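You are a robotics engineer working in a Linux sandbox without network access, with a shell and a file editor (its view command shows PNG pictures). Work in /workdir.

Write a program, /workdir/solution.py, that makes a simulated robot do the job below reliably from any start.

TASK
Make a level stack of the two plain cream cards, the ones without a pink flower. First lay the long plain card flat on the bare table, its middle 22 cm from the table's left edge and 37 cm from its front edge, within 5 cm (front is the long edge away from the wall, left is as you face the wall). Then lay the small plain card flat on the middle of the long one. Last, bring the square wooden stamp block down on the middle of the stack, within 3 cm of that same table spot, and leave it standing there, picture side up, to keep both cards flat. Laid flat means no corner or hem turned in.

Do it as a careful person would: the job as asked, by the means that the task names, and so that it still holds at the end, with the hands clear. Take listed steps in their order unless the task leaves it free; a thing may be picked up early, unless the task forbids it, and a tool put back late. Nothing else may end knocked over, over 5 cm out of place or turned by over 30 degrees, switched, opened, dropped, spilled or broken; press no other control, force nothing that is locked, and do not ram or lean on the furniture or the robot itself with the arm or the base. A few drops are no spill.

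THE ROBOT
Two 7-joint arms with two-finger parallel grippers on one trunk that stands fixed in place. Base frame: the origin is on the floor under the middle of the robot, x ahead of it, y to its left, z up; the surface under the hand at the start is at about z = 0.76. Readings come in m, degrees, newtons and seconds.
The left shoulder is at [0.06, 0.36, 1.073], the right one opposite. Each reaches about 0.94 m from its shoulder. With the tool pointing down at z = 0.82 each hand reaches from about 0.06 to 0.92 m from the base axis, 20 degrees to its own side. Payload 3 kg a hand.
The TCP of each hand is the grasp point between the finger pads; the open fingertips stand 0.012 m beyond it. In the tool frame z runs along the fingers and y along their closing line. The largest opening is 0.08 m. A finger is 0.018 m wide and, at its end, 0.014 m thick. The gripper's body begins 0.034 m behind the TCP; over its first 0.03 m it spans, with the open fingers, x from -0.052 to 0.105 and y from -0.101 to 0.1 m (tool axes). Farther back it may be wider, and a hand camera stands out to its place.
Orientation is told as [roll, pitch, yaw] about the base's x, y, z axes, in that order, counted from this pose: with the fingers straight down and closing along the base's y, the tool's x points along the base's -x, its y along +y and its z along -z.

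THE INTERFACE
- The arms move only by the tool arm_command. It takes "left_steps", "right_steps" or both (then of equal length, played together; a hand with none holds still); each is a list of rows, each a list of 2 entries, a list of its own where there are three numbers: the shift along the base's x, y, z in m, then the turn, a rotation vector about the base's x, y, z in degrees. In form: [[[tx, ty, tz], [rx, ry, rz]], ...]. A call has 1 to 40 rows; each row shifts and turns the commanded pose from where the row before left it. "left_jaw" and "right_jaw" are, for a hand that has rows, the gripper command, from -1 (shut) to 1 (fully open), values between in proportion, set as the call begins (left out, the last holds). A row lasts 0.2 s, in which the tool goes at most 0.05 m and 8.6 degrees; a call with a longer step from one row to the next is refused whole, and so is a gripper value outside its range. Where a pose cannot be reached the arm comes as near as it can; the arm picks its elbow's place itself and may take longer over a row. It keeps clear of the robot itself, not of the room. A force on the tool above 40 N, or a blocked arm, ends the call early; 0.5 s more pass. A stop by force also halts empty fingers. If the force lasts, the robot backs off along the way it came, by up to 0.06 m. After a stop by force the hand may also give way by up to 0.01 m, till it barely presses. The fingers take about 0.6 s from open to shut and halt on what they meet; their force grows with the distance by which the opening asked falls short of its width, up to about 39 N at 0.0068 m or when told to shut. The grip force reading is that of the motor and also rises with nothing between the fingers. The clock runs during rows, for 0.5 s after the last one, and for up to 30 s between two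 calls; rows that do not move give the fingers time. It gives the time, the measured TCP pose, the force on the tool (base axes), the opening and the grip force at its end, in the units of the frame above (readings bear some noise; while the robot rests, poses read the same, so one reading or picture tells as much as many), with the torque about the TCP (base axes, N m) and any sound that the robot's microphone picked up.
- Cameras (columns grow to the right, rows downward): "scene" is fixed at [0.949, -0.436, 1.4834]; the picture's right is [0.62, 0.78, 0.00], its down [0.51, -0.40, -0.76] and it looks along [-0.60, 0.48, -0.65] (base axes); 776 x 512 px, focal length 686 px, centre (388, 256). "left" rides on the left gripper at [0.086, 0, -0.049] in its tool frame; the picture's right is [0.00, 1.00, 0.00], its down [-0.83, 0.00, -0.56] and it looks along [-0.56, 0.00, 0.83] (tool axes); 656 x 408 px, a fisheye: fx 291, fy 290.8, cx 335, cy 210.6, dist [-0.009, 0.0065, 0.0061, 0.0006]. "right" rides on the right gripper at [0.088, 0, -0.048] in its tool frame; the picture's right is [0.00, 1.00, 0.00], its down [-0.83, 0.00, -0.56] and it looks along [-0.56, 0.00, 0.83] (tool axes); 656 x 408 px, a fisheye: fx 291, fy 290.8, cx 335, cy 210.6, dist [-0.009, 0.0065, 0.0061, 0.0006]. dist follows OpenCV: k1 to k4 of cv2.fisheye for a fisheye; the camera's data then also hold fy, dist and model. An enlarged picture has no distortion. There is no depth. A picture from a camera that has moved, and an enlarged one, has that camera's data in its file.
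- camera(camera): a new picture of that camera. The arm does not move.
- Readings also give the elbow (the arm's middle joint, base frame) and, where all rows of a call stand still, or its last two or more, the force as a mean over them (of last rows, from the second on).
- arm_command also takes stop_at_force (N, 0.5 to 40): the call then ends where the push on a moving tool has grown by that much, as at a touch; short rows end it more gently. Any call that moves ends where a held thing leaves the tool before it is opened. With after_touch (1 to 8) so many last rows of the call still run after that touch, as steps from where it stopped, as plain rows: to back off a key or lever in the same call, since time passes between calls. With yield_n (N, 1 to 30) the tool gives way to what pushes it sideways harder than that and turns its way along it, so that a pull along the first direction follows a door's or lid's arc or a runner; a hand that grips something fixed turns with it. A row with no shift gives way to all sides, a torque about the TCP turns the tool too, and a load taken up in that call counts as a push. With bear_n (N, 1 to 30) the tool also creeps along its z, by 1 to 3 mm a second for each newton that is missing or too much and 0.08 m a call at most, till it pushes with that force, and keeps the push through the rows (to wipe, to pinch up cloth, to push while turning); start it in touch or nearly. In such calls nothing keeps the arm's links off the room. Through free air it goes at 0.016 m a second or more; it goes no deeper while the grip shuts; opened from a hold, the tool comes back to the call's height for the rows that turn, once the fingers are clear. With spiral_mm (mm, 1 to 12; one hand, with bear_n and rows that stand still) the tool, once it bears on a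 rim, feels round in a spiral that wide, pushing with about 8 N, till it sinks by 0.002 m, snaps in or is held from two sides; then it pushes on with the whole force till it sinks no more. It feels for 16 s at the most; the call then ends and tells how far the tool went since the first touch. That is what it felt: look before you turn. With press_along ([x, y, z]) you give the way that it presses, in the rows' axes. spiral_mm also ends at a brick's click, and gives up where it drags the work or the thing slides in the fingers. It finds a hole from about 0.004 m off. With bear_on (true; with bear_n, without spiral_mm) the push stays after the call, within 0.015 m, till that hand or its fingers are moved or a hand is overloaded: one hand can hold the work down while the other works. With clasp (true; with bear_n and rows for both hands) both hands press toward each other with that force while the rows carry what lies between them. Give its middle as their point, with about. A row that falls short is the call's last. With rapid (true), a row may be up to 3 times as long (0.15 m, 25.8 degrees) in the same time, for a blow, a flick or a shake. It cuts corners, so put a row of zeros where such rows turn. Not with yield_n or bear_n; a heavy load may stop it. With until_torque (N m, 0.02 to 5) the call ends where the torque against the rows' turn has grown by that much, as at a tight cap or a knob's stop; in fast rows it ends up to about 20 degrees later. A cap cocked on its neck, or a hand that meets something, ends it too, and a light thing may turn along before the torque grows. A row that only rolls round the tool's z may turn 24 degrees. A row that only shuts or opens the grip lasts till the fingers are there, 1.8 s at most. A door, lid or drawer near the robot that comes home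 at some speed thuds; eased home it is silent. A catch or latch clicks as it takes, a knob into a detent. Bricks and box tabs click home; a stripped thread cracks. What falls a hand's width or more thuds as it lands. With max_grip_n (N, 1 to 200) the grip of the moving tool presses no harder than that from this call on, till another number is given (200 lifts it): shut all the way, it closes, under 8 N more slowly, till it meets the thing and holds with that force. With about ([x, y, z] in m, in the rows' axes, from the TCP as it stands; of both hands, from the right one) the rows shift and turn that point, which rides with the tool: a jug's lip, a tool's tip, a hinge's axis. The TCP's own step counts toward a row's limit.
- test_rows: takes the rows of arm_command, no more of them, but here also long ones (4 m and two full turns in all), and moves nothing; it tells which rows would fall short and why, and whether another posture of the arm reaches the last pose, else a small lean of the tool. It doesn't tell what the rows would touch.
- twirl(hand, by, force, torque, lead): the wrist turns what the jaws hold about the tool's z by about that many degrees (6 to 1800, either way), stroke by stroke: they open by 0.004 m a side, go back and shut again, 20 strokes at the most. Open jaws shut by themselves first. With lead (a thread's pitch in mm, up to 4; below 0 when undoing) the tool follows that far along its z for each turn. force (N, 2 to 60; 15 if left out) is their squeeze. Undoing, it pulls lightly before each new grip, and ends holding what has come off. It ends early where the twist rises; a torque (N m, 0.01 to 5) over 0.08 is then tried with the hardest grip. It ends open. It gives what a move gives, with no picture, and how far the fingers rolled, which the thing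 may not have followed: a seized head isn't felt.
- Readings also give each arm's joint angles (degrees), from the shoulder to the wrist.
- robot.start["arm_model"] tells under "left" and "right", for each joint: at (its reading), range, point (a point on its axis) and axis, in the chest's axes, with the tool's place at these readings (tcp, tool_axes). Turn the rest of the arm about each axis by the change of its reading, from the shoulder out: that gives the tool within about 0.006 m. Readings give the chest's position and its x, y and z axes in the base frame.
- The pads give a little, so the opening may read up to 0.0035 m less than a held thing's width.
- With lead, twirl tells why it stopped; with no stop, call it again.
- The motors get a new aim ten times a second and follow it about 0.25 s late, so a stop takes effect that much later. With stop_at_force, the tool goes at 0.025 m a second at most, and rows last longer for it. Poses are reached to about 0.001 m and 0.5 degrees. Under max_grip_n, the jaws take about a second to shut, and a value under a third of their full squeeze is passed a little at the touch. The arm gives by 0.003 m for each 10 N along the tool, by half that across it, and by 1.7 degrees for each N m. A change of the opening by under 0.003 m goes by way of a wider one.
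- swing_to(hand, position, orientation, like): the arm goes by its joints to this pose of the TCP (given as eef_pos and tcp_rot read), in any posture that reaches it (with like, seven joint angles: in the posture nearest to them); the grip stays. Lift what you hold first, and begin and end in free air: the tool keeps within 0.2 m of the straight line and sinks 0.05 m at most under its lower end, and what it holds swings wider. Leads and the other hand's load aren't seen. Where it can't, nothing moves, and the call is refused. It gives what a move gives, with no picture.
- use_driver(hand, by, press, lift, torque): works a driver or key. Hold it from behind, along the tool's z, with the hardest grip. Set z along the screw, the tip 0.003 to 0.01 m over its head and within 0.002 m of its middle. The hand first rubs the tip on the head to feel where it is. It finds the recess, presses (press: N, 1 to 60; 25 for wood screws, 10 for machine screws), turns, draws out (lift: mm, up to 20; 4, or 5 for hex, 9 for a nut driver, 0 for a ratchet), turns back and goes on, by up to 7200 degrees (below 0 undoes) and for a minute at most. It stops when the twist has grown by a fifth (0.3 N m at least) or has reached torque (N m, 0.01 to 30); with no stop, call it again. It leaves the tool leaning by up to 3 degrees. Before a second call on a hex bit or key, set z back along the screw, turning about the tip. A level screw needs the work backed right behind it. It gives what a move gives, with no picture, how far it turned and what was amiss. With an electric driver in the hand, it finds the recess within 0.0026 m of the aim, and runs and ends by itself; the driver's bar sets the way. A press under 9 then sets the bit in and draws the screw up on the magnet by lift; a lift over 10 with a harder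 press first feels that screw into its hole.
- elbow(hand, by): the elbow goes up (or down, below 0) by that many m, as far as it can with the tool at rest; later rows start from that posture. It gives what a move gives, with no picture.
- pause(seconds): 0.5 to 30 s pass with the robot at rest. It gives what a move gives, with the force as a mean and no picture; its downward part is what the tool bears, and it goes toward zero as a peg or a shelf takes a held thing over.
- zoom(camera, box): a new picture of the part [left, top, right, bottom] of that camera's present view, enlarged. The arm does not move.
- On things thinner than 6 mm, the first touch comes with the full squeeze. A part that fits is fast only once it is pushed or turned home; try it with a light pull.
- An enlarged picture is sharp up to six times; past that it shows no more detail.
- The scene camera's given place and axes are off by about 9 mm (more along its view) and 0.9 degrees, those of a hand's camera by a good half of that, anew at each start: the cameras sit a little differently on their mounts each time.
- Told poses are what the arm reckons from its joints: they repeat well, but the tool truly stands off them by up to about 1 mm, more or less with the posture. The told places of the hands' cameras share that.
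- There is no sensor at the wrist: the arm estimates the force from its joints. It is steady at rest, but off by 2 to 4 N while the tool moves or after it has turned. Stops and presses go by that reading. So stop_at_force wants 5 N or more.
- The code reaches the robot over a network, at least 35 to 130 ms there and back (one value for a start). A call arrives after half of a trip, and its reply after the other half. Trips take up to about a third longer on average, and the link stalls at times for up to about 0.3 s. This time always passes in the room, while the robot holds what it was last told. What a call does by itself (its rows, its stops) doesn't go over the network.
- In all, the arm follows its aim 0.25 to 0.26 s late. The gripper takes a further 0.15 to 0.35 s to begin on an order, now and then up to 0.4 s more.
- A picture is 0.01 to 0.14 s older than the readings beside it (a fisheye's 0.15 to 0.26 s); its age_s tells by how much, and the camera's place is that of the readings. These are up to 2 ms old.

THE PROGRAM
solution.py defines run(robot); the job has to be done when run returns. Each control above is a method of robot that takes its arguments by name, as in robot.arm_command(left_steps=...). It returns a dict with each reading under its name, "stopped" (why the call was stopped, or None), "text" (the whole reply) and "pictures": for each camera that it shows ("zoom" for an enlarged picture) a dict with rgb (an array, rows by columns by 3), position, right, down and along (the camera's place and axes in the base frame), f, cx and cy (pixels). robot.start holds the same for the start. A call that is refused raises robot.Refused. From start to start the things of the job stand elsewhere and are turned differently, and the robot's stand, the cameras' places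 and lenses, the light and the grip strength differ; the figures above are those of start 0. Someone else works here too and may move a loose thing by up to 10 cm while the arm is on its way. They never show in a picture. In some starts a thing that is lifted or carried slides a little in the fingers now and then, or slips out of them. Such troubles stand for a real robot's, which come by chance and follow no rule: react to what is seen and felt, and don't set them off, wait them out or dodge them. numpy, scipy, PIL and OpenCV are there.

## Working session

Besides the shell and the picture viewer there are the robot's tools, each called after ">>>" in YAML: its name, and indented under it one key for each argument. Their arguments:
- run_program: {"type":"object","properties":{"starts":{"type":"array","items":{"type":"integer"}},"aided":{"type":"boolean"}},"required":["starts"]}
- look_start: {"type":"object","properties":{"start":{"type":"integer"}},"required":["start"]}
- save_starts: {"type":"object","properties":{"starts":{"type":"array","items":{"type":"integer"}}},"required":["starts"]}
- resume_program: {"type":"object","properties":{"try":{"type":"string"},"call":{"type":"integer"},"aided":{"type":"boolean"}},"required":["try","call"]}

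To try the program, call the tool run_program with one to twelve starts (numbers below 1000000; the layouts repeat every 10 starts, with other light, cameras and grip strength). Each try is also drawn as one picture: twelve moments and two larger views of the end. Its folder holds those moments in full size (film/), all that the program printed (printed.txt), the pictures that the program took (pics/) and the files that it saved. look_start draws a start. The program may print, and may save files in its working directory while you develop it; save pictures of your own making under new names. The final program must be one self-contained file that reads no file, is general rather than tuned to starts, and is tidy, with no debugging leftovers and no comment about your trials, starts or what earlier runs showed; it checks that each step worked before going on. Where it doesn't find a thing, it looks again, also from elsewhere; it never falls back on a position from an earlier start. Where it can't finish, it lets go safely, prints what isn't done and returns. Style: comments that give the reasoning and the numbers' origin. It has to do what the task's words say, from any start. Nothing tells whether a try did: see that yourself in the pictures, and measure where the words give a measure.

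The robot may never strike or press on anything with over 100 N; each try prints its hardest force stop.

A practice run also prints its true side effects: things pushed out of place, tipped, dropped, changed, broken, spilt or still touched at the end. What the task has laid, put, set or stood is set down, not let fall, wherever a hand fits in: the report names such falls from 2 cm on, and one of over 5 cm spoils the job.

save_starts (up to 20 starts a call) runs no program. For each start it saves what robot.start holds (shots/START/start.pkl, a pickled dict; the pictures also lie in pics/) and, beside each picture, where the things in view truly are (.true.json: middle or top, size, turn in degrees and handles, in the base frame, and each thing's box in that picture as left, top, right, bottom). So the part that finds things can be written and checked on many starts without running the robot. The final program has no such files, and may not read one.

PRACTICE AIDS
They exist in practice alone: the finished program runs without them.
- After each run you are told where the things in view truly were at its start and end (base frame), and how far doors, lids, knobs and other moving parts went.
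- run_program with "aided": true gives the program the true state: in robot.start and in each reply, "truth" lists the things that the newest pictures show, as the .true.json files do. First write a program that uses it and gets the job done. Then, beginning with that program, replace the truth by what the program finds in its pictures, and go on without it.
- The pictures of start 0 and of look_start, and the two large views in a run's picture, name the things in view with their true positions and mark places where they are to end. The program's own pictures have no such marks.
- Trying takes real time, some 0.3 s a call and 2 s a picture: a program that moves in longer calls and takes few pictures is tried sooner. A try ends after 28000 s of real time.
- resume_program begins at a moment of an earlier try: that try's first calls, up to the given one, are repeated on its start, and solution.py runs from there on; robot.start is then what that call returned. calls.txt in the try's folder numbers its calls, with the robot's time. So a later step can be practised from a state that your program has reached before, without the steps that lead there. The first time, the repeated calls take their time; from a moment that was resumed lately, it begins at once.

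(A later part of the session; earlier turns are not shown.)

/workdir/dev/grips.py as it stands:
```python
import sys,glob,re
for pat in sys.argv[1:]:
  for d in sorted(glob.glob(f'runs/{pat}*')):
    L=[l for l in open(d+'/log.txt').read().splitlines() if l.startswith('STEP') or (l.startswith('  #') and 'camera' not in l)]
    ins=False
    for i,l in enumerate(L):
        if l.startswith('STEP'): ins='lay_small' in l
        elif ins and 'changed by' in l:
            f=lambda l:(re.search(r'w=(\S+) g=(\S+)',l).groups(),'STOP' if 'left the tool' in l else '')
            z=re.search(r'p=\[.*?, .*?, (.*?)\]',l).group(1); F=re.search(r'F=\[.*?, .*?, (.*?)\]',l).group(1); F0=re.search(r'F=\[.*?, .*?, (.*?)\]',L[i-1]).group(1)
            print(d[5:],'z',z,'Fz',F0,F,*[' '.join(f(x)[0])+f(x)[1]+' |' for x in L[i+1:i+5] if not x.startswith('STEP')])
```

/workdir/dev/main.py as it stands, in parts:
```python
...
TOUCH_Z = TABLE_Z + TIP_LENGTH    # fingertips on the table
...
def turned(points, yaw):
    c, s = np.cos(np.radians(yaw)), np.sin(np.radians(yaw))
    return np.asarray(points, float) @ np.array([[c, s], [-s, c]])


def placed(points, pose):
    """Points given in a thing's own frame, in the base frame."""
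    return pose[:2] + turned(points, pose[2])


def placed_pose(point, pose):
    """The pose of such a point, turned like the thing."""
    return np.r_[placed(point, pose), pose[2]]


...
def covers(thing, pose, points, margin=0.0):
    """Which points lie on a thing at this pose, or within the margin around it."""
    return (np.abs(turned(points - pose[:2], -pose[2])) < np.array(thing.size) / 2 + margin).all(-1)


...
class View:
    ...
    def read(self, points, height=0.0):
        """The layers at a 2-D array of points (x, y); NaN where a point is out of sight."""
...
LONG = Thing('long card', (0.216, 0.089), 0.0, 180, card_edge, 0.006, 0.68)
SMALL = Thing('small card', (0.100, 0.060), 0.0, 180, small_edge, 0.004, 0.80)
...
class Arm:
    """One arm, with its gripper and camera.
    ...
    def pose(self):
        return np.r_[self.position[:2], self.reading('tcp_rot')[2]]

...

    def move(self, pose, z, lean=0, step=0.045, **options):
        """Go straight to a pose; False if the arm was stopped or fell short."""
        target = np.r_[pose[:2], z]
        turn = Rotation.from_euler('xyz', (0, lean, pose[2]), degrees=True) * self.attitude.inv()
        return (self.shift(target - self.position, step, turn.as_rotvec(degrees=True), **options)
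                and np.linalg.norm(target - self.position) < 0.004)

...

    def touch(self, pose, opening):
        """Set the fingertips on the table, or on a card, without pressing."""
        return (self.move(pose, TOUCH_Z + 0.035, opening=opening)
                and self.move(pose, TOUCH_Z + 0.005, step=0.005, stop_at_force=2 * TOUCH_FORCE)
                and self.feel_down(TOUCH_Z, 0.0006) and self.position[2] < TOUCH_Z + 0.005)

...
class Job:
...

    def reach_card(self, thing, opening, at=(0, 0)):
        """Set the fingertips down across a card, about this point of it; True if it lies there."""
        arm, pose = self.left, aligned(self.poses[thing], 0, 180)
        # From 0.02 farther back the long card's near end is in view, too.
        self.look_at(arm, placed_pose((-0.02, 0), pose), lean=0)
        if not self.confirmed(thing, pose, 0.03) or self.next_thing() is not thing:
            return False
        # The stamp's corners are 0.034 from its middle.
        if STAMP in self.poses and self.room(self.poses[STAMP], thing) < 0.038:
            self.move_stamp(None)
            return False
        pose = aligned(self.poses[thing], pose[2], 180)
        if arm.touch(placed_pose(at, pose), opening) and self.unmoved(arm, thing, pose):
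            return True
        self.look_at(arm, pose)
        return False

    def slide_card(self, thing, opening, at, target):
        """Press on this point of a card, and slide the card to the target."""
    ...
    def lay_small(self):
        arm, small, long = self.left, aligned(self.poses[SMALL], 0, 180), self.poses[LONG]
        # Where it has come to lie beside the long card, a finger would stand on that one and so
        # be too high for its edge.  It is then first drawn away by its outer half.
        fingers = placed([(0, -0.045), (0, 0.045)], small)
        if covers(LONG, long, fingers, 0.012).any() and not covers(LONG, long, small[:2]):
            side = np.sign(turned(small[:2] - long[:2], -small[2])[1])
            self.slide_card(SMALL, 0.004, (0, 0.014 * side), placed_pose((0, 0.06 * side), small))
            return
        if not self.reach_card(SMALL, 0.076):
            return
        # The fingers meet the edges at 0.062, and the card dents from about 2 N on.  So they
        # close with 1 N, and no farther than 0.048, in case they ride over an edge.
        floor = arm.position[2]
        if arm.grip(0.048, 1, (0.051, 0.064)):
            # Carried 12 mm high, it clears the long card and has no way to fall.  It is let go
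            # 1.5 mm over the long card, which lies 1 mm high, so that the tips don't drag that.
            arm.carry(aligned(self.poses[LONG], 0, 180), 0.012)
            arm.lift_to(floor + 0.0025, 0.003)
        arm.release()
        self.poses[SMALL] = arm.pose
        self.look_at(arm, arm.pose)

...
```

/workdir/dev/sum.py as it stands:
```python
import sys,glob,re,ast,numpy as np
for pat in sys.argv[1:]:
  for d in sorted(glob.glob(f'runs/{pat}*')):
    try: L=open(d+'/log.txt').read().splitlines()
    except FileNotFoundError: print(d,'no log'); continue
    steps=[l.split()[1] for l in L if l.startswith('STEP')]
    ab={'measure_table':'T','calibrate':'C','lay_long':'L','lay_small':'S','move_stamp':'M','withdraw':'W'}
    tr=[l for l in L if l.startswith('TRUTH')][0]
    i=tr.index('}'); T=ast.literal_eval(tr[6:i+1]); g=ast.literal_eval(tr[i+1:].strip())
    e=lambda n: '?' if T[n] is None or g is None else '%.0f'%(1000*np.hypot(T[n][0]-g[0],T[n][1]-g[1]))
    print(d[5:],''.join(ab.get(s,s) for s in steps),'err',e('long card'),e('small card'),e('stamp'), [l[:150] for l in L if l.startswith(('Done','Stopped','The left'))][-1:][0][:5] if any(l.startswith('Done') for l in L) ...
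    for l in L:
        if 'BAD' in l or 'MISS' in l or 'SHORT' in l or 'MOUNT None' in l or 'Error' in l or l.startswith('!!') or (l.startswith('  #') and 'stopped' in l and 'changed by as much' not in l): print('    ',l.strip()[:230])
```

>>> run_program:
  starts: [23,13,14,18,20,27]
  aided: true

```text
start 23: the program ran to its end; ended at 158 s after 95 calls; force stops 0; side effects: none; picture: runs/024_start23/film.png
truly, at the start (base frame, m): blank card middle [0.37, -0.07, 0.76], its own corners [[0.261, -0.03, 0.76], [0.264, -0.118, 0.76], [0.479, -0.11, 0.76], [0.476, -0.022, 0.76]], 100% lying open; table left side top [0.58, 0.08, 0.76], turned -90.0 degrees; paper offcut middle [0.35, -0.23, 0.76], its own corners [[0.304, -0.194, 0.76], [0.297, -0.254, 0.76], [0.396, -0.266, 0.76], [0.403, -0.206, 0.76]], 100% lying open; rose rubber stamp middle [0.359, -0.367, 0.771], turned -149.0 degrees; white lamp head middle [0.796, -0.066, 1.188], turned to -0.0 degrees (shut 0.0, open 35.0); porcelain palette middle [0.679, -0.365, 0.771], turned -55.0 degrees; green ink pad lid middle [0.762, 0.14, 0.774], turned -94.0 degrees; green ink pad middle [0.762, 0.14, 0.767], turned -94.0 degrees; stamped flower card middle [0.643, -0.521, 0.763], its own corners [[0.535, -0.478, 0.763], [0.536, -0.567, 0.763], [0.752, -0.565, 0.763], [0.751, -0.476, 0.763]], 100% lying open; pink ink pad lid middle [0.762, 0.045, 0.774], turned -87.0 degrees; blue ink pad lid middle [0.762, 0.235, 0.774], turned -88.0 degrees; cutting mat middle [0.701, -0.45, 0.761], turned -90.0 degrees; pink ink pad middle [0.762, 0.045, 0.767], turned -87.0 degrees; blue ink pad middle [0.762, 0.235, 0.767], turned -88.0 degrees
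truly, at the end (base frame, m): blank card middle [0.578, 0.076, 0.76], its own corners [[0.471, 0.121, 0.76], [0.47, 0.032, 0.76], [0.686, 0.031, 0.76], [0.687, 0.12, 0.76]], 100% lying open; table left side top [0.58, 0.08, 0.76], turned -90.0 degrees; paper offcut middle [0.579, 0.077, 0.761], its own corners [[0.529, 0.107, 0.761], [0.529, 0.047, 0.761], [0.629, 0.046, 0.761], [0.629, 0.106, 0.761]], 100% lying open; rose rubber stamp middle [0.579, 0.078, 0.773], turned 179.0 degrees; stamped flower card middle [0.643, -0.521, 0.763], its own corners [[0.535, -0.478, 0.763], [0.536, -0.567, 0.763], [0.752, -0.565, 0.763], [0.751, -0.476, 0.763]], 100% lying open; water brush head middle [0.719, -0.571, 0.77], turned -178.0 degrees; water brush middle [0.721, -0.641, 0.77], turned -178.0 degrees; cutting mat middle [0.701, -0.45, 0.761], turned -90.0 degrees; porcelain palette middle [0.679, -0.365, 0.771], turned -55.0 degrees
truly, parts that move: white lamp head turns from 0 (shut) to 35 (open) degrees: -0 at the start, -0 to -0 on the way, -0 at the end; water brush tuft turns from 0 (shut) to 65 (open) degrees: 0 at the start, 0 to 0 on the way, 0 at the end

start 13: the program ran to its end; ended at 135 s after 72 calls; force stops 0; side effects: none; picture: runs/024_start13/film.png
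truly, at the start (base frame, m): blank card middle [0.37, -0.07, 0.76], its own corners [[0.261, -0.03, 0.76], [0.264, -0.118, 0.76], [0.479, -0.11, 0.76], [0.476, -0.022, 0.76]], 100% lying open; table left side top [0.58, 0.08, 0.76], turned -90.0 degrees; paper offcut middle [0.35, -0.23, 0.76], its own corners [[0.304, -0.194, 0.76], [0.297, -0.254, 0.76], [0.396, -0.266, 0.76], [0.403, -0.206, 0.76]], 100% lying open; rose rubber stamp middle [0.359, -0.367, 0.771], turned -149.0 degrees; green ink pad lid middle [0.762, 0.14, 0.774], turned -94.0 degrees; blue ink pad lid middle [0.762, 0.235, 0.774], turned -88.0 degrees; green ink pad middle [0.762, 0.14, 0.767], turned -94.0 degrees; blue ink pad middle [0.762, 0.235, 0.767], turned -88.0 degrees; pink ink pad lid middle [0.762, 0.045, 0.774], turned -87.0 degrees; porcelain palette middle [0.679, -0.365, 0.771], turned -55.0 degrees; pink ink pad middle [0.762, 0.045, 0.767], turned -87.0 degrees; white lamp head middle [0.796, -0.066, 1.188], turned to -0.0 degrees (shut 0.0, open 35.0); yellow ink cap middle [0.925, 0.196, 0.822], turned -98.0 degrees; orange ink cap middle [0.925, 0.162, 0.822], turned -85.0 degrees; red ink cap middle [0.925, 0.23, 0.822], turned -84.0 degrees; purple ink cap middle [0.925, 0.128, 0.822], turned -88.0 degrees
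truly, at the end (base frame, m): blank card middle [0.578, 0.077, 0.76], its own corners [[0.47, 0.122, 0.76], [0.47, 0.033, 0.76], [0.686, 0.032, 0.76], [0.686, 0.121, 0.76]], 100% lying open; table left side top [0.58, 0.08, 0.76], turned -90.0 degrees; paper offcut middle [0.578, 0.077, 0.761], its own corners [[0.528, 0.107, 0.761], [0.528, 0.047, 0.761], [0.628, 0.046, 0.761], [0.628, 0.106, 0.761]], 100% lying open; rose rubber stamp middle [0.575, 0.077, 0.773], turned 179.0 degrees; stamped flower card middle [0.643, -0.521, 0.763], its own corners [[0.535, -0.478, 0.763], [0.536, -0.567, 0.763], [0.752, -0.565, 0.763], [0.751, -0.476, 0.763]], 100% lying open; water brush head middle [0.719, -0.571, 0.77], turned -178.0 degrees; water brush middle [0.721, -0.641, 0.77], turned -178.0 degrees; cutting mat middle [0.701, -0.45, 0.761], turned -90.0 degrees; porcelain palette middle [0.679, -0.365, 0.771], turned -55.0 degrees
truly, parts that move: white lamp head turns from 0 (shut) to 35 (open) degrees: -0 at the start, -0 to -0 on the way, -0 at the end; water brush tuft turns from 0 (shut) to 65 (open) degrees: 0 at the start, 0 to 0 on the way, 0 at the end

start 14: the program ran to its end; ended at 134 s after 73 calls; force stops 0; side effects: none; picture: runs/024_start14/film.png
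truly, at the start (base frame, m): blank card middle [0.37, 0.03, 0.76], its own corners [[0.261, 0.07, 0.76], [0.264, -0.018, 0.76], [0.479, -0.011, 0.76], [0.476, 0.078, 0.76]], 100% lying open; table left side top [0.58, 0.18, 0.76], turned -90.0 degrees; paper offcut middle [0.35, -0.13, 0.76], its own corners [[0.304, -0.094, 0.76], [0.297, -0.154, 0.76], [0.396, -0.166, 0.76], [0.403, -0.106, 0.76]], 100% lying open; rose rubber stamp middle [0.423, -0.442, 0.771], turned -9.0 degrees; porcelain palette middle [0.679, -0.266, 0.771], turned -55.0 degrees; white lamp head middle [0.796, 0.034, 1.188], turned to -0.0 degrees (shut 0.0, open 35.0); stamped flower card middle [0.643, -0.422, 0.763], its own corners [[0.535, -0.378, 0.763], [0.536, -0.467, 0.763], [0.752, -0.465, 0.763], [0.751, -0.377, 0.763]], 100% lying open; cutting mat middle [0.701, -0.35, 0.761], turned -90.0 degrees; green ink pad lid middle [0.762, 0.24, 0.774], turned -94.0 degrees; green ink pad middle [0.762, 0.24, 0.767], turned -94.0 degrees; pink ink pad lid middle [0.762, 0.145, 0.774], turned -87.0 degrees; blue ink pad lid middle [0.762, 0.335, 0.774], turned -88.0 degrees; pink ink pad middle [0.762, 0.145, 0.767], turned -87.0 degrees; blue ink pad middle [0.762, 0.335, 0.767], turned -88.0 degrees
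truly, at the end (base frame, m): blank card middle [0.584, 0.174, 0.76], its own corners [[0.476, 0.22, 0.76], [0.475, 0.131, 0.76], [0.691, 0.129, 0.76], [0.692, 0.218, 0.76]], 100% lying open; table left side top [0.58, 0.18, 0.76], turned -90.0 degrees; paper offcut middle [0.583, 0.173, 0.761], its own corners [[0.534, 0.204, 0.761], [0.533, 0.144, 0.761], [0.633, 0.143, 0.761], [0.634, 0.203, 0.761]], 100% lying open; rose rubber stamp middle [0.58, 0.176, 0.773], turned 0.0 degrees; stamped flower card middle [0.643, -0.422, 0.763], its own corners [[0.535, -0.378, 0.763], [0.536, -0.467, 0.763], [0.752, -0.465, 0.763], [0.751, -0.377, 0.763]], 100% lying open; water brush middle [0.721, -0.541, 0.77], turned -178.0 degrees; water brush head middle [0.718, -0.471, 0.77], turned -178.0 degrees
truly, parts that move: white lamp head turns from 0 (shut) to 35 (open) degrees: -0 at the start, -0 to -0 on the way, -0 at the end

start 18: the program ran to its end; ended at 108 s after 64 calls; force stops 0; side effects: none; picture: runs/024_start18/film.png
truly, at the start (base frame, m): blank card middle [0.37, 0.13, 0.76], its own corners [[0.261, 0.17, 0.76], [0.264, 0.082, 0.76], [0.479, 0.089, 0.76], [0.476, 0.178, 0.76]], 100% lying open; table left side top [0.58, 0.28, 0.76], turned -90.0 degrees; paper offcut middle [0.35, -0.03, 0.76], its own corners [[0.304, 0.006, 0.76], [0.297, -0.054, 0.76], [0.396, -0.066, 0.76], [0.403, -0.006, 0.76]], 100% lying open; rose rubber stamp middle [0.232, -0.219, 0.771], turned -10.0 degrees; porcelain palette middle [0.679, -0.166, 0.771], turned -55.0 degrees; cutting mat middle [0.701, -0.25, 0.761], turned -90.0 degrees; stamped flower card middle [0.643, -0.322, 0.763], its own corners [[0.535, -0.278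, 0.763], [0.536, -0.367, 0.763], [0.752, -0.365, 0.763], [0.751, -0.277, 0.763]], 100% lying open; green ink pad lid middle [0.762, 0.34, 0.774], turned -94.0 degrees
truly, at the end (base frame, m): blank card middle [0.581, 0.275, 0.76], its own corners [[0.473, 0.319, 0.76], [0.473, 0.231, 0.76], [0.689, 0.23, 0.76], [0.689, 0.319, 0.76]], 100% lying open; table left side top [0.58, 0.28, 0.76], turned -90.0 degrees; paper offcut middle [0.579, 0.275, 0.761], its own corners [[0.529, 0.305, 0.761], [0.529, 0.245, 0.761], [0.629, 0.245, 0.761], [0.629, 0.305, 0.761]], 100% lying open; rose rubber stamp middle [0.581, 0.276, 0.773], turned 0.0 degrees; water brush middle [0.721, -0.441, 0.77], turned -178.0 degrees; stamped flower card middle [0.643, -0.322, 0.763], its own corners [[0.535, -0.278, 0.763], [0.536, -0.367, 0.763], [0.752, -0.365, 0.763], [0.751, -0.277, 0.763]], 100% lying open

start 20: the program ran to its end; ended at 134 s after 72 calls; force stops 0; side effects: none; picture: runs/024_start20/film.png
truly, at the start (base frame, m): blank card middle [0.37, 0.03, 0.76], its own corners [[0.261, 0.07, 0.76], [0.264, -0.018, 0.76], [0.479, -0.011, 0.76], [0.476, 0.078, 0.76]], 100% lying open; table left side top [0.58, 0.18, 0.76], turned -90.0 degrees; paper offcut middle [0.35, -0.13, 0.76], its own corners [[0.304, -0.094, 0.76], [0.297, -0.154, 0.76], [0.396, -0.166, 0.76], [0.403, -0.106, 0.76]], 100% lying open; rose rubber stamp middle [0.283, -0.388, 0.771], turned 108.0 degrees; green ink pad lid middle [0.762, 0.24, 0.774], turned -94.0 degrees; green ink pad middle [0.762, 0.24, 0.767], turned -94.0 degrees; blue ink pad lid middle [0.762, 0.335, 0.774], turned -88.0 degrees; pink ink pad lid middle [0.762, 0.145, 0.774],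 turned -87.0 degrees; blue ink pad middle [0.762, 0.335, 0.767], turned -88.0 degrees; pink ink pad middle [0.762, 0.145, 0.767], turned -87.0 degrees; porcelain palette middle [0.679, -0.266, 0.771], turned -55.0 degrees; white lamp head middle [0.796, 0.034, 1.188], turned to -0.0 degrees (shut 0.0, open 35.0); cutting mat middle [0.701, -0.35, 0.761], turned -90.0 degrees; stamped flower card middle [0.643, -0.422, 0.763], its own corners [[0.535, -0.378, 0.763], [0.536, -0.467, 0.763], [0.752, -0.465, 0.763], [0.751, -0.377, 0.763]], 100% lying open; orange ink cap middle [0.925, 0.262, 0.822], turned -85.0 degrees; purple ink cap middle [0.925, 0.228, 0.822], turned -88.0 degrees
truly, at the end (base frame, m): blank card middle [0.582, 0.177, 0.76], its own corners [[0.474, 0.221, 0.76], [0.475, 0.132, 0.76], [0.691, 0.133, 0.76], [0.69, 0.222, 0.76]], 100% lying open; table left side top [0.58, 0.18, 0.76], turned -90.0 degrees; paper offcut middle [0.582, 0.178, 0.761], its own corners [[0.532, 0.207, 0.761], [0.533, 0.147, 0.761], [0.633, 0.149, 0.761], [0.632, 0.209, 0.761]], 100% lying open; rose rubber stamp middle [0.581, 0.177, 0.773], turned 90.0 degrees; stamped flower card middle [0.643, -0.422, 0.763], its own corners [[0.535, -0.378, 0.763], [0.536, -0.467, 0.763], [0.752, -0.465, 0.763], [0.751, -0.377, 0.763]], 100% lying open; water brush middle [0.721, -0.541, 0.77], turned -178.0 degrees; water brush head middle [0.718, -0.471, 0.77], turned -178.0 degrees
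truly, parts that move: white lamp head turns from 0 (shut) to 35 (open) degrees: -0 at the start, -0 to -0 on the way, -0 at the end

start 27: the program ran to its end; ended at 153 s after 85 calls; force stops 0; side effects: none; picture: runs/024_start27/film.png
truly, at the start (base frame, m): blank card middle [0.37, 0.03, 0.76], its own corners [[0.261, 0.07, 0.76], [0.264, -0.018, 0.76], [0.479, -0.011, 0.76], [0.476, 0.078, 0.76]], 100% lying open; table left side top [0.58, 0.18, 0.76], turned -90.0 degrees; paper offcut middle [0.35, -0.13, 0.76], its own corners [[0.304, -0.094, 0.76], [0.297, -0.154, 0.76], [0.396, -0.166, 0.76], [0.403, -0.106, 0.76]], 100% lying open; rose rubber stamp middle [0.339, -0.44, 0.771], turned 38.0 degrees; green ink pad lid middle [0.762, 0.24, 0.774], turned -94.0 degrees; green ink pad middle [0.762, 0.24, 0.767], turned -94.0 degrees; pink ink pad lid middle [0.762, 0.145, 0.774], turned -87.0 degrees; pink ink pad middle [0.762, 0.145, 0.767], turned -87.0 degrees; blue ink pad lid middle [0.762, 0.335, 0.774], turned -88.0 degrees; blue ink pad middle [0.762, 0.335, 0.767], turned -88.0 degrees; porcelain palette middle [0.679, -0.266, 0.771], turned -55.0 degrees; purple ink cap middle [0.925, 0.228, 0.822], turned -88.0 degrees; blue ink cap middle [0.925, 0.194, 0.822], turned -97.0 degrees; orange ink cap middle [0.925, 0.262, 0.822], turned -85.0 degrees; teal ink cap middle [0.925, 0.16, 0.822], turned -82.0 degrees; yellow ink cap middle [0.925, 0.296, 0.822], turned -98.0 degrees
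truly, at the end (base frame, m): blank card middle [0.581, 0.177, 0.76], its own corners [[0.474, 0.222, 0.76], [0.473, 0.134, 0.76], [0.689, 0.132, 0.76], [0.69, 0.221, 0.76]], 100% lying open; table left side top [0.58, 0.18, 0.76], turned -90.0 degrees; paper offcut middle [0.581, 0.178, 0.761], its own corners [[0.532, 0.208, 0.761], [0.531, 0.148, 0.761], [0.631, 0.147, 0.761], [0.631, 0.207, 0.761]], 100% lying open; rose rubber stamp middle [0.581, 0.176, 0.773], turned 90.0 degrees; stamped flower card middle [0.643, -0.422, 0.763], its own corners [[0.535, -0.378, 0.763], [0.536, -0.467, 0.763], [0.752, -0.465, 0.763], [0.751, -0.377, 0.763]], 100% lying open; water brush middle [0.721, -0.541, 0.77], turned -178.0 degrees; water brush head middle [0.718, -0.471, 0.77], turned -178.0 degrees
truly, parts that move: water brush tuft turns from 0 (shut) to 65 (open) degrees: 0 at the start, 0 to 0 on the way, 0 at the end
```

```bash
cd /workdir; python dev/sum.py 024; python dev/grips.py 024
```

```text
024_start13 TCTLSMMW err 4 4 6 Done:
024_start14 TCTLSMMW err 7 7 4 Done:
024_start18 TCTLSMMW err 5 5 4 Done:
024_start20 TCTLSMMW err 4 3 3 Done:
     SEE ok long card reach=0.35 s=0.81 p=[0.366 0.01  1.657] err=[ -3.9 -19.8  -0.3] BAD
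024_start23 TCTLLSMMMW err 4 4 2 Done:
     #60 t=97.1 r n=10 p=[0.3627, -0.3365, 0.8056] r=[-0.2, 15.6, 25.1] F=[-1.1, 0.9, -0.9] w=0.0 g=28.9 stopped in row 4 (right hand): the held thing left the tool; the commanded pose is now the meas
024_start27 TCTLSMMMW err 3 2 4 Done:
     #66 t=118.8 l n=21 p=[0.5066, 0.0124, 0.8059] r=[-0.2, -0.2, -0.8] F=[1.3, 0.9, 0.0] w=0.0 g=33.4 stopped in row 14 (left hand): the held thing left the tool; the commanded pose is now the meas
024_start13 z 0.7723 Fz 1.0 -0.4 0.059 1.9 | 0.059 2.2 | 0.059 1.6 | 0.0588 1.6 |
024_start14 z 0.7723 Fz 0.2 0.0 0.0615 1.1 | 0.0615 1.2 | 0.0615 1.7 | 0.0615 0.4 |
024_start18 z 0.7718 Fz 1.2 0.3 0.0602 2.1 | 0.0602 1.9 | 0.0602 2.0 | 0.0602 2.0 |
024_start20 z 0.7726 Fz -0.2 -0.2 0.0615 1.1 | 0.0615 1.2 | 0.0615 1.2 | 0.0615 1.1 |
024_start23 z 0.773 Fz 0.0 1.3 0.0614 1.6 | 0.0614 1.6 | 0.0614 1.3 | 0.0614 1.3 |
024_start27 z 0.7723 Fz -1.6 1.4 0.0601 0.8 | 0.06 1.7 | 0.06 2.0 | 0.06 1.3 |
```

View /workdir/runs/024_start23/film.png

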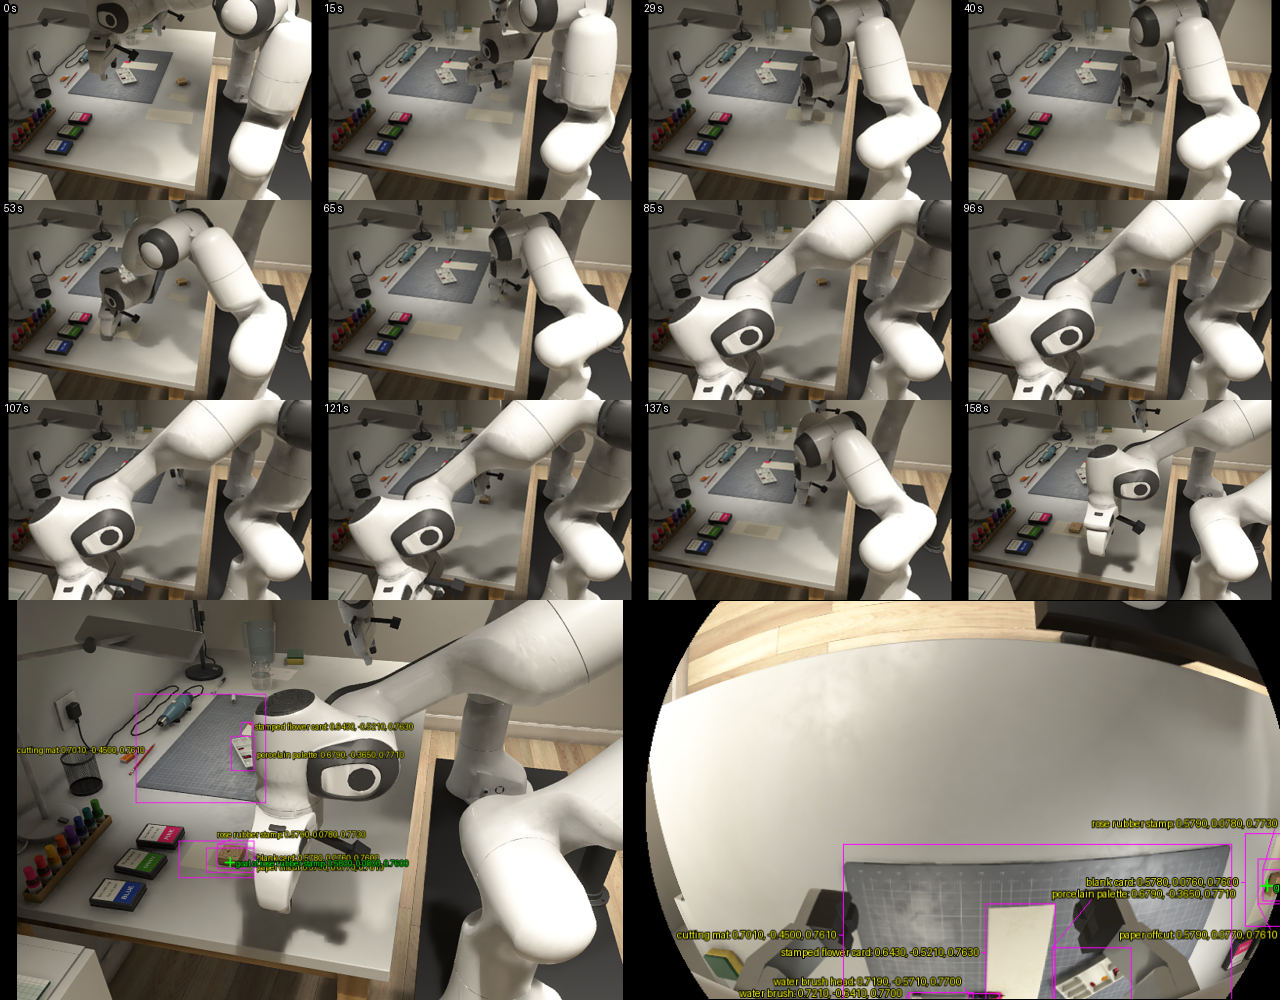

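```bash
cd /workdir && awk '/STEP lay_long/{c++} c>=1' runs/024_start23/log.txt | cut -c1-200 | head -45; echo; grep -n "" runs/024_start20/log.txt | cut -c1-180 | head -20
```

```text
STEP lay_long
  #16 t=25.5 l n=9 p=[0.3539, -0.0754, 0.879] r=[0.4, -0.1, 1.6] F=[-0.4, -0.6, 0.4] w=0.0799 g=0.1 
  #17 camera left
      SEE ok long card reach=0.13 s=1.00 p=[ 0.37  -0.069  1.732] err=[ 0.   1.3 -0.4] 
  #18 t=27.2 l n=2 p=[0.37, -0.0688, 0.8076] r=[-0.2, 0.3, 1.6] F=[-1.7, 1.1, -0.6] w=0.05 g=0.1 
  #19 t=29.1 l n=7 p=[0.3697, -0.0683, 0.7762] r=[-0.1, -0.3, 1.6] F=[0.8, -1.8, 0.2] w=0.05 g=0.1 
  #20 t=31.1 l n=21 p=[0.3707, -0.0685, 0.7739] r=[-0.1, -0.3, 1.6] F=[-0.5, 0.6, -0.1] w=0.05 g=0.0 stopped in row 7 (left hand): the force on the tool changed by as much as was asked; the comman
  #21 camera left
      SEE ok long card reach=0.01 s=0.80 p=[ 0.359 -0.069  2.153] err=[-11.    1.2   0. ] 
  #22 t=32.8 l n=5 p=[0.3703, -0.0682, 0.8218] r=[-0.1, -0.3, 1.6] F=[-0.6, 0.5, -0.1] w=0.05 g=0.0 
  #23 t=34.2 l n=4 p=[0.3695, -0.0692, 0.8799] r=[0.4, 19.9, 1.9] F=[0.5, 1.2, 0.0] w=0.0799 g=0.0 
  #24 camera left
      SEE ok long card reach=0.13 s=1.00 p=[ 0.369 -0.068  1.85 ] err=[-1.2  1.5 -0.3] 
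STEP lay_long
  #25 t=36.2 l n=4 p=[0.3492, -0.0688, 0.8802] r=[-0.2, 0.3, 2.0] F=[0.1, 1.0, 0.2] w=0.0799 g=0.2 
  #26 camera left
      SEE ok long card reach=0.13 s=1.00 p=[ 0.37  -0.069  1.848] err=[-0.5  0.8 -0.3] 
  #27 t=38.4 l n=2 p=[0.3697, -0.0692, 0.8071] r=[0.0, -0.1, 1.6] F=[-1.8, -0.2, -0.6] w=0.05 g=0.0 
  #28 t=40.4 l n=7 p=[0.3698, -0.0691, 0.7768] r=[0.1, -0.1, 2.1] F=[1.0, -0.1, 1.0] w=0.05 g=0.0 
  #29 t=42.9 l n=22 p=[0.37, -0.0694, 0.7741] r=[0.1, -0.1, 2.1] F=[0.3, 1.4, 0.5] w=0.05 g=0.1 stopped in row 9 (left hand): the force on the tool changed by as much as was asked; the comman
  #30 t=44.3 l n=17 p=[0.3702, -0.0696, 0.7741] r=[0.1, -0.1, 2.1] F=[-0.7, 0.5, 0.2] w=0.05 g=0.0 stopped in row 4 (left hand): the force on the tool changed by as much as was asked; the comman
  #31 t=46.2 l n=7 p=[0.3697, -0.0701, 0.7738] r=[0.0, -0.1, 2.1] F=[0.7, 2.0, 4.9] w=0.05 g=0.2 
  #32 t=52.6 l n=29 p=[0.5779, 0.0777, 0.774] r=[0.0, 0.0, -0.3] F=[-0.5, -1.3, 6.4] w=0.05 g=0.1 
  #33 t=54.2 l n=5 p=[0.5779, 0.0783, 0.8198] r=[0.0, -0.1, -0.2] F=[1.6, -1.7, -0.9] w=0.05 g=0.1 
  #34 t=55.5 l n=4 p=[0.5787, 0.0777, 0.8803] r=[0.1, 20.1, -0.4] F=[0.0, -0.3, -0.6] w=0.0799 g=0.1 
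  #35 camera left
      SEE ok long card reach=0.13 s=1.00 p=[ 0.577  0.078 -0.468] err=[-0.6  1.1 -0.2] 
STEP lay_small
  #36 t=58.8 l n=10 p=[0.3225, -0.2277, 0.8799] r=[-0.1, 0.1, -6.4] F=[0.4, -0.3, 0.6] w=0.0799 g=0.1 
  #37 camera left
      SEE ok stamp reach=0.13 s=0.85 p=[ 0.358 -0.364 25.998] err=[-0.7  3.3 -5. ] 
      SEE ok small card reach=0.13 s=1.00 p=[ 0.35  -0.229 -7.203] err=[-0.3  1.5 -0.3] 
  #38 t=60.7 l n=2 p=[0.3498, -0.2277, 0.8075] r=[0.1, -0.4, -7.0] F=[-0.6, 0.5, -0.5] w=0.076 g=0.0 
  #39 t=62.7 l n=7 p=[0.3503, -0.2289, 0.7762] r=[-0.1, 0.1, -7.5] F=[0.8, 0.9, 0.0] w=0.076 g=0.1 
  #40 t=65.2 l n=21 p=[0.3504, -0.229, 0.773] r=[0.0, 0.1, -7.5] F=[-1.4, 0.4, 1.3] w=0.076 g=0.1 stopped in row 10 (left hand): the force on the tool changed by as much as was asked; the comma
  #41 camera left
      SEE ok small card reach=0.01 s=1.00 p=[ 0.35  -0.228 -7.746] err=[ 0.3  1.8 -0.8] 
  #42 t=67.8 l n=2 p=[0.3503, -0.2289, 0.773] r=[0.0, 0.1, -7.5] F=[-1.3, -0.2, 1.1] w=0.0614 g=1.6 
  #43 t=69.0 l n=3 p=[0.3503, -0.229, 0.773] r=[0.0, 0.1, -7.5] F=[-1.0, -0.2, 1.3] w=0.0614 g=1.6 
  #44 t=70.3 l n=4 p=[0.35, -0.2287, 0.7848] r=[0.0, 0.1, -7.5] F=[-0.3, -2.5, -0.5] w=0.0614 g=1.3 
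  #45 t=74.9 l n=20 p=[0.5785, 0.0775, 0.7853] r=[-0.2, 0.2, -0.5] F=[0.8, -2.0, 0.6] w=0.0614 g=1.3 
  #46 t=76.3 l n=4 p=[0.5781, 0.0773, 0.7751] r=[-0.1, 0.1, -0.6] F=[-0.1, -2.1, 0.4] w=0.0614 g=1.7 
  #47 t=78.0 l n=4 p=[0.5781, 0.0774, 0.7751] r=[-0.1, 0.1, -0.6] F=[0.4, -2.1, 0.7] w=0.0799 g=0.1 
  #48 t=79.4 l n=4 p=[0.5774, 0.0775, 0.8216] r=[-0.1, 0.1, -0.5] F=[1.1, -2.6, 0.4] w=0.0799 g=0.0 
  #49 t=80.8 l n=4 p=[0.5788, 0.0772, 0.88] r=[0.0, 20.1, -0.7] F=[1.0, -2.9, -0.2] w=0.0799 g=0.1 

1:  #1 t=1.6 r n=5 p=[0.3604, -0.2499, 1.0005] r=[0.1, 19.9, 0.0] F=[-2.1, -0.4, -0.4] w=0.08 g=0.0 
2:  #2 camera right
3:STEP measure_table
4:  #3 t=4.1 r n=9 p=[0.3794, -0.5939, 0.9996] r=[0.2, 20.0, 0.0] F=[-2.6, -1.4, -1.0] w=0.08 g=0.2 
5:  #4 t=6.3 l n=8 p=[0.359, 0.2499, 1.0001] r=[-0.2, 19.8, 0.1] F=[0.2, 1.3, 0.0] w=0.08 g=0.0 
6:  #5 camera left
7:      TABLE [ 0.217  0.401 -0.513] 1.0 [ 4.7 -2.2]
8:      SEE ok stamp reach=0.35 s=1.00 p=[ 0.283 -0.388 17.792] err=[ 0.1 -0.  -0.2] 
9:      SEE ok long card reach=0.35 s=0.81 p=[0.366 0.01  1.657] err=[ -3.9 -19.8  -0.3] BAD
10:      SEE ok small card reach=0.35 s=1.00 p=[ 0.348 -0.141 -7.147] err=[ -1.8 -10.8  -0.2] 
11:STEP calibrate
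12:  #6 t=10.3 l n=9 p=[0.3555, -0.0078, 0.9301] r=[0.3, 0.5, 60.1] F=[-0.5, 2.4, 0.5] w=0.08 g=0.1 
13:  #7 camera left
14:      SEE ok long card reach=0.13 s=0.94 p=[0.371 0.034 2.256] err=[0.7 4.6 0.3] 
15:  #8 t=14.5 l n=17 p=[0.3611, 0.0517, 0.9298] r=[-0.1, -0.1, -60.2] F=[1.0, 0.0, -0.1] w=0.08 g=0.1 
16:  #9 camera left
17:      SEE ok long card reach=0.13 s=0.69 p=[0.374 0.029 2.225] err=[ 4.2 -0.7  0.2] 
18:  #10 t=17.4 l n=10 p=[0.354, 0.0288, 0.9295] r=[0.3, 29.7, 0.3] F=[-2.2, 0.4, -0.4] w=0.08 g=0.0 
19:  #11 camera left
20:      SEE ok long card reach=0.13 s=1.00 p=[0.373 0.034 1.834] err=[ 3.1  3.8 -0.2] 
```

```bash
cd /workdir && awk '/STEP move_stamp/{c++} c>=1' runs/024_start27/log.txt | cut -c1-190 | head -80
```

```text
STEP move_stamp [ 0.58203074  0.1765963  -0.40846537]
  #42 t=72.2 l n=12 p=[0.38, 0.594, 0.9999] r=[-0.2, 19.9, -0.1] F=[-1.6, 0.6, 0.5] w=0.08 g=0.0 
  #43 t=74.4 r n=8 p=[0.3378, -0.4456, 0.8808] r=[-0.3, 17.3, -50.9] F=[-0.2, -3.2, 1.3] w=0.08 g=0.0 
  #44 camera right
      SEE ok stamp reach=0.13 s=1.00 p=[  0.337  -0.441 -51.201] err=[-1.8 -1.2  0.8] 
  #45 t=76.1 r n=3 p=[0.3368, -0.4417, 0.8082] r=[0.2, 17.2, -51.0] F=[-0.1, -2.5, 1.2] w=0.08 g=0.0 
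  #46 camera right
      SEE ok stamp reach=0.01 s=1.00 p=[  0.338  -0.443 -51.137] err=[-1.  -3.1  0.9] 
  #47 t=78.0 r n=6 p=[0.3377, -0.441, 0.778] r=[0.2, 17.2, -51.1] F=[1.0, 0.7, 0.5] w=0.08 g=0.0 
  #48 t=80.2 r n=2 p=[0.3377, -0.4409, 0.778] r=[0.2, 17.2, -51.1] F=[1.0, 0.3, 0.7] w=0.0474 g=42.8 
  #49 t=81.3 r n=3 p=[0.3377, -0.4409, 0.778] r=[0.2, 17.2, -51.1] F=[1.0, 0.4, 0.6] w=0.0474 g=43.0 
  #50 t=83.5 r n=8 p=[0.3377, -0.441, 0.806] r=[0.2, 17.2, -51.1] F=[-0.6, 0.4, 0.0] w=0.0474 g=43.0 
  #51 t=86.8 r n=13 p=[0.4089, -0.2014, 0.8055] r=[0.1, 17.4, -0.7] F=[0.3, 1.8, -2.1] w=0.0474 g=42.9 
  #52 t=93.6 r n=35 p=[0.4093, -0.2016, 0.7781] r=[0.1, 17.4, -0.8] F=[-0.8, -0.3, 0.5] w=0.0474 g=42.7 stopped in row 31 (right hand): the force on the tool changed by as much as was asked;
  #53 t=95.6 r n=4 p=[0.4093, -0.2015, 0.7781] r=[-0.4, 17.3, -0.9] F=[-0.9, -0.1, -0.4] w=0.08 g=0.0 
  #54 t=97.0 r n=4 p=[0.4094, -0.2013, 0.8225] r=[-0.4, 17.3, -1.0] F=[-1.1, -0.1, 0.3] w=0.08 g=0.0 
  #55 t=98.2 r n=3 p=[0.4089, -0.2011, 0.8797] r=[0.1, 20.0, -0.8] F=[0.6, 1.8, 0.2] w=0.08 g=0.1 
  #56 camera right
      SEE ok stamp reach=0.13 s=1.00 p=[ 0.409 -0.204 -0.738] err=[ 0.3 -3.4  0.3] 
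STEP move_stamp [ 0.58203074  0.1765963  -0.40846537]
  #57 t=101.7 r n=11 p=[0.3799, -0.5949, 0.999] r=[0.4, 20.1, 0.3] F=[-1.6, 1.2, 0.5] w=0.08 g=0.0 
  #58 t=106.2 l n=19 p=[0.4089, -0.2051, 0.8792] r=[0.0, 0.0, -0.8] F=[0.3, 0.1, 2.6] w=0.08 g=0.1 
  #59 camera left
      SEE ok stamp reach=0.13 s=1.00 p=[ 0.411 -0.203 -1.472] err=[ 1.9 -1.6 -0.5] 
      SEE NO small card reach=0.13 s=0.69 p=[ 0.426 -0.203  0.404] err=[-155.2 -380.1    1. ] 
  #60 t=108.1 l n=3 p=[0.4111, -0.2027, 0.8067] r=[0.0, -0.1, -1.3] F=[-0.4, 0.6, 1.0] w=0.08 g=0.1 
  #61 camera left
      SEE ok stamp reach=0.01 s=1.00 p=[ 0.411 -0.203  0.437] err=[ 1.7 -1.6  1.4] 
  #62 t=110.1 l n=6 p=[0.4109, -0.2029, 0.7775] r=[0.0, 0.0, -1.8] F=[1.3, 0.4, 0.0] w=0.08 g=0.1 
  #63 t=112.2 l n=2 p=[0.4109, -0.2028, 0.7776] r=[0.0, 0.0, -1.8] F=[1.3, 0.9, 0.0] w=0.0472 g=42.7 
  #64 t=113.4 l n=3 p=[0.411, -0.2028, 0.7776] r=[0.0, 0.0, -1.8] F=[1.3, 0.7, 0.1] w=0.0472 g=42.7 
  #65 t=115.6 l n=8 p=[0.4113, -0.2026, 0.8057] r=[0.0, 0.0, -1.7] F=[0.9, 0.0, 0.8] w=0.0472 g=42.7 
  #66 t=118.8 l n=21 p=[0.5066, 0.0124, 0.8059] r=[-0.2, -0.2, -0.8] F=[1.3, 0.9, 0.0] w=0.0 g=33.4 stopped in row 14 (left hand): the held thing left the tool; the commanded pose is now the
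  #67 t=121.0 l n=4 p=[0.507, 0.0106, 0.8057] r=[-0.3, -0.2, -1.0] F=[0.7, 0.0, -0.8] w=0.08 g=0.2 
  #68 t=122.0 l n=2 p=[0.5068, 0.0114, 0.8221] r=[-0.3, -0.2, -0.9] F=[0.2, 0.7, 2.7] w=0.08 g=0.0 
  #69 t=123.4 l n=4 p=[0.5068, 0.0104, 0.8794] r=[-0.1, 19.7, -1.2] F=[-0.2, 0.8, 0.1] w=0.08 g=0.0 
  #70 camera left
      SEE ok stamp reach=0.13 s=1.00 p=[ 0.46  -0.071  5.111] err=[ 0.3 -1.6 -1.9] 
STEP move_stamp [ 0.58203074  0.1765963  -0.40846537]
  #71 t=125.6 l n=4 p=[0.4598, -0.071, 0.8809] r=[-0.1, 0.2, 5.2] F=[0.1, -1.2, 0.0] w=0.08 g=0.0 
  #72 camera left
      SEE ok stamp reach=0.13 s=0.97 p=[ 0.462 -0.07   7.237] err=[ 1.6 -1.3  0.2] 
  #73 t=127.5 l n=3 p=[0.4618, -0.0704, 0.8061] r=[0.2, 0.1, 7.2] F=[1.0, 0.9, 0.5] w=0.08 g=0.2 
  #74 camera left
      SEE ok stamp reach=0.01 s=0.94 p=[ 0.463 -0.071  7.274] err=[ 2.8 -1.9  0.3] 
  #75 t=129.4 l n=6 p=[0.4616, -0.0707, 0.7773] r=[0.2, 0.1, 7.2] F=[-0.4, 0.4, 1.3] w=0.08 g=0.0 
  #76 t=131.6 l n=2 p=[0.4618, -0.0706, 0.7776] r=[-0.2, 0.1, 7.2] F=[-1.1, -0.2, 0.5] w=0.0475 g=42.9 
  #77 t=132.8 l n=3 p=[0.4618, -0.0706, 0.7776] r=[-0.2, 0.1, 7.2] F=[-1.2, -0.2, 0.5] w=0.0475 g=43.4 
  #78 t=134.9 l n=8 p=[0.4616, -0.0702, 0.805] r=[-0.2, 0.1, 7.2] F=[-0.4, -1.4, -0.5] w=0.0475 g=42.4 
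  #79 t=138.3 l n=14 p=[0.582, 0.1752, 0.8051] r=[-0.1, 0.0, -0.1] F=[-0.5, 0.6, -1.0] w=0.0475 g=42.6 
  #80 t=145.0 l n=36 p=[0.5836, 0.1763, 0.7786] r=[0.0, 0.0, 0.0] F=[-0.4, -2.1, 0.8] w=0.0475 g=43.2 stopped in row 30 (left hand): the force on the tool changed by as much as was asked; th
  #81 t=146.8 l n=4 p=[0.5826, 0.1761, 0.7785] r=[0.0, 0.0, 0.0] F=[-1.1, -2.0, -0.6] w=0.08 g=0.0 
  #82 t=148.2 l n=4 p=[0.5821, 0.176, 0.8217] r=[0.0, -0.1, 0.0] F=[-0.2, -1.8, -2.2] w=0.08 g=0.1 
  #83 t=149.6 l n=4 p=[0.5825, 0.1761, 0.8796] r=[-0.2, 19.9, -0.2] F=[-0.2, 1.5, 0.2] w=0.08 g=0.0 
  #84 camera left
      SEE ok stamp reach=0.13 s=1.00 p=[0.582 0.177 0.196] err=[1.3 1.3 0.2] 
      SEE ok long card reach=0.13 s=1.00 p=[ 0.583  0.177 -0.547] err=[ 1.2 -0.3 -0.1] 
      SEE ok small card reach=0.13 s=1.00 p=[0.581 0.178 0.299] err=[-0.4  0.2  0.9] 
Done: both cards are stacked at the spot, and the stamp stands on them.
STEP withdraw
  #85 t=152.7 l n=8 p=[0.36, 0.3602, 1.0003] r=[-0.1, 0.0, 0.1] F=[-1.4, -2.1, 0.4] w=0.08 g=0.0 
TRUTH {'long card': [0.581, 0.177, -0.398], 'small card': [0.581, 0.178, -0.576], 'stamp': [0.581, 0.176, 90.0]} [0.58, 0.18, 0.76]
```

```bash
cd /workdir && cp dev/main.py dev/main_v3.py && python - <<'E'
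s=open('dev/main.py').read()
def rep(a,b):
    global s
    assert s.count(a)==1,(a,s.count(a))
    s=s.replace(a,b)
rep('''    def move(self, pose, z, lean=0, step=0.045, **options):''','''    def move(self, pose, z, lean=0, roll=0, step=0.045, **options):''')
rep('''Rotation.from_euler('xyz', (0, lean, pose[2]), degrees=True)''','''Rotation.from_euler('xyz', (roll, lean, pose[2]), degrees=True)''')
rep('''    def touch(self, pose, opening):''','''    def touch(self, pose, opening, roll):''')
rep('''self.move(pose, TOUCH_Z + 0.035, opening=opening)''','''self.move(pose, TOUCH_Z + 0.035, roll=roll, opening=opening)''')
rep('''self.move(pose, TOUCH_Z + 0.005, step=0.005, stop_at_force''','''self.move(pose, TOUCH_Z + 0.005, roll=roll, step=0.005, stop_at_force''')
rep('''    def reach_card(self, thing, opening, at=(0, 0)):''','''    def reach_card(self, thing, opening, at=(0, 0), roll=0):''')
rep('''arm.touch(placed_pose(at, pose), opening)''','''arm.touch(placed_pose(at, pose), opening, roll)''')
rep('''        fingers = placed([(0, -0.045), (0, 0.045)], small)
        if covers(LONG, long, fingers, 0.012).any() and not covers(LONG, long, small[:2]):
            side = np.sign(turned(small[:2] - long[:2], -small[2])[1])
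            self.slide_card(SMALL, 0.004, (0, 0.014 * side), placed_pose((0, 0.06 * side), small))
            return
        if not self.reach_card(SMALL, 0.076):
            return
''','''        side = np.sign(turned(small[:2] - long[:2], -small[2])[1])
        inner_finger, inner_edge, outer_edge = (
            covers(LONG, long, placed((0, side * across), small), margin)
            for across, margin in ((-0.045, 0.012), (-0.024, 0), (0.024, 0)))
        if inner_finger and not inner_edge:
            self.slide_card(SMALL, 0.004, (0, 0.014 * side), placed_pose((0, 0.06 * side), small))
            return
        if not self.reach_card(SMALL, 0.076, roll=-side * 1.0 if inner_edge and not outer_edge else 0):
            return
''')
open('dev/main.py','w').write(s)
E
cat > dev/sc_small2.py <<'E'

def scenario(P):
    offs = [(-0.03, -0.054, 0), (0.0, -0.062, 4), (-0.02, -0.035, -10), (0.01, 0.05, 0), (-0.05, -0.056, 20)]
    c0 = Arm.carry
    def carry(self, pose, height, lean=0):
        if height < 0.02 and offs:
            o = offs.pop(0); print('!! forced offset', o); pose = pose + o
        return c0(self, pose, height, lean)
    Arm.carry = carry
E
cat dev/main.py dev/harness.py dev/sc_small2.py > solution.py; cat dev/small.py
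```

```text
import sys,re,pickle,numpy as np
sys.path.insert(0,'dev'); import t5
d=sys.argv[1]; M={m['n']:m for m in pickle.load(open(d+'/meta.pkl','rb'))}
L=open(d+'/log.txt').read().splitlines(); out=''; ins=False; k=0
for l in L:
    if l.startswith('STEP'):
        if out: print(out)
        out=l[5:15]; ins='lay_small' in l; k=0; first=True
    elif l.startswith('!!'): out+=' '+l[10:]
    elif 'MISS' in l or 'BAD' in l: out+=' ['+' '.join(l.split()[1:3]+l.split()[5:6]+l.split()[-1:])+']'
    elif ins and 'camera' in l and first:
        m=M[int(l.split()[0][1:])]; a,b=t5.tp(m,'blank card'),t5.tp(m,'paper offcut'); first=False
        if a is not None and b is not None: out+=f" rel={np.r_[t5.M.turned(b[:2]-a[:2],-a[2])*1000,b[2]-a[2]].round().astype(int).tolist()} long={a.round(3).tolist()}"
    elif ins and 'changed by' in l: out+=' z='+re.search(r'p=\[.*?, .*?, (.*?)\]',l).group(1); k=3
    elif ins and k and l.startswith('  #') and 'camera' not in l: k-=1; out+=' '+'/'.join(re.search(r'w=(\S+) g=(\S+)',l).groups())+('S' if 'left the tool' in l else '')
print(out)
```

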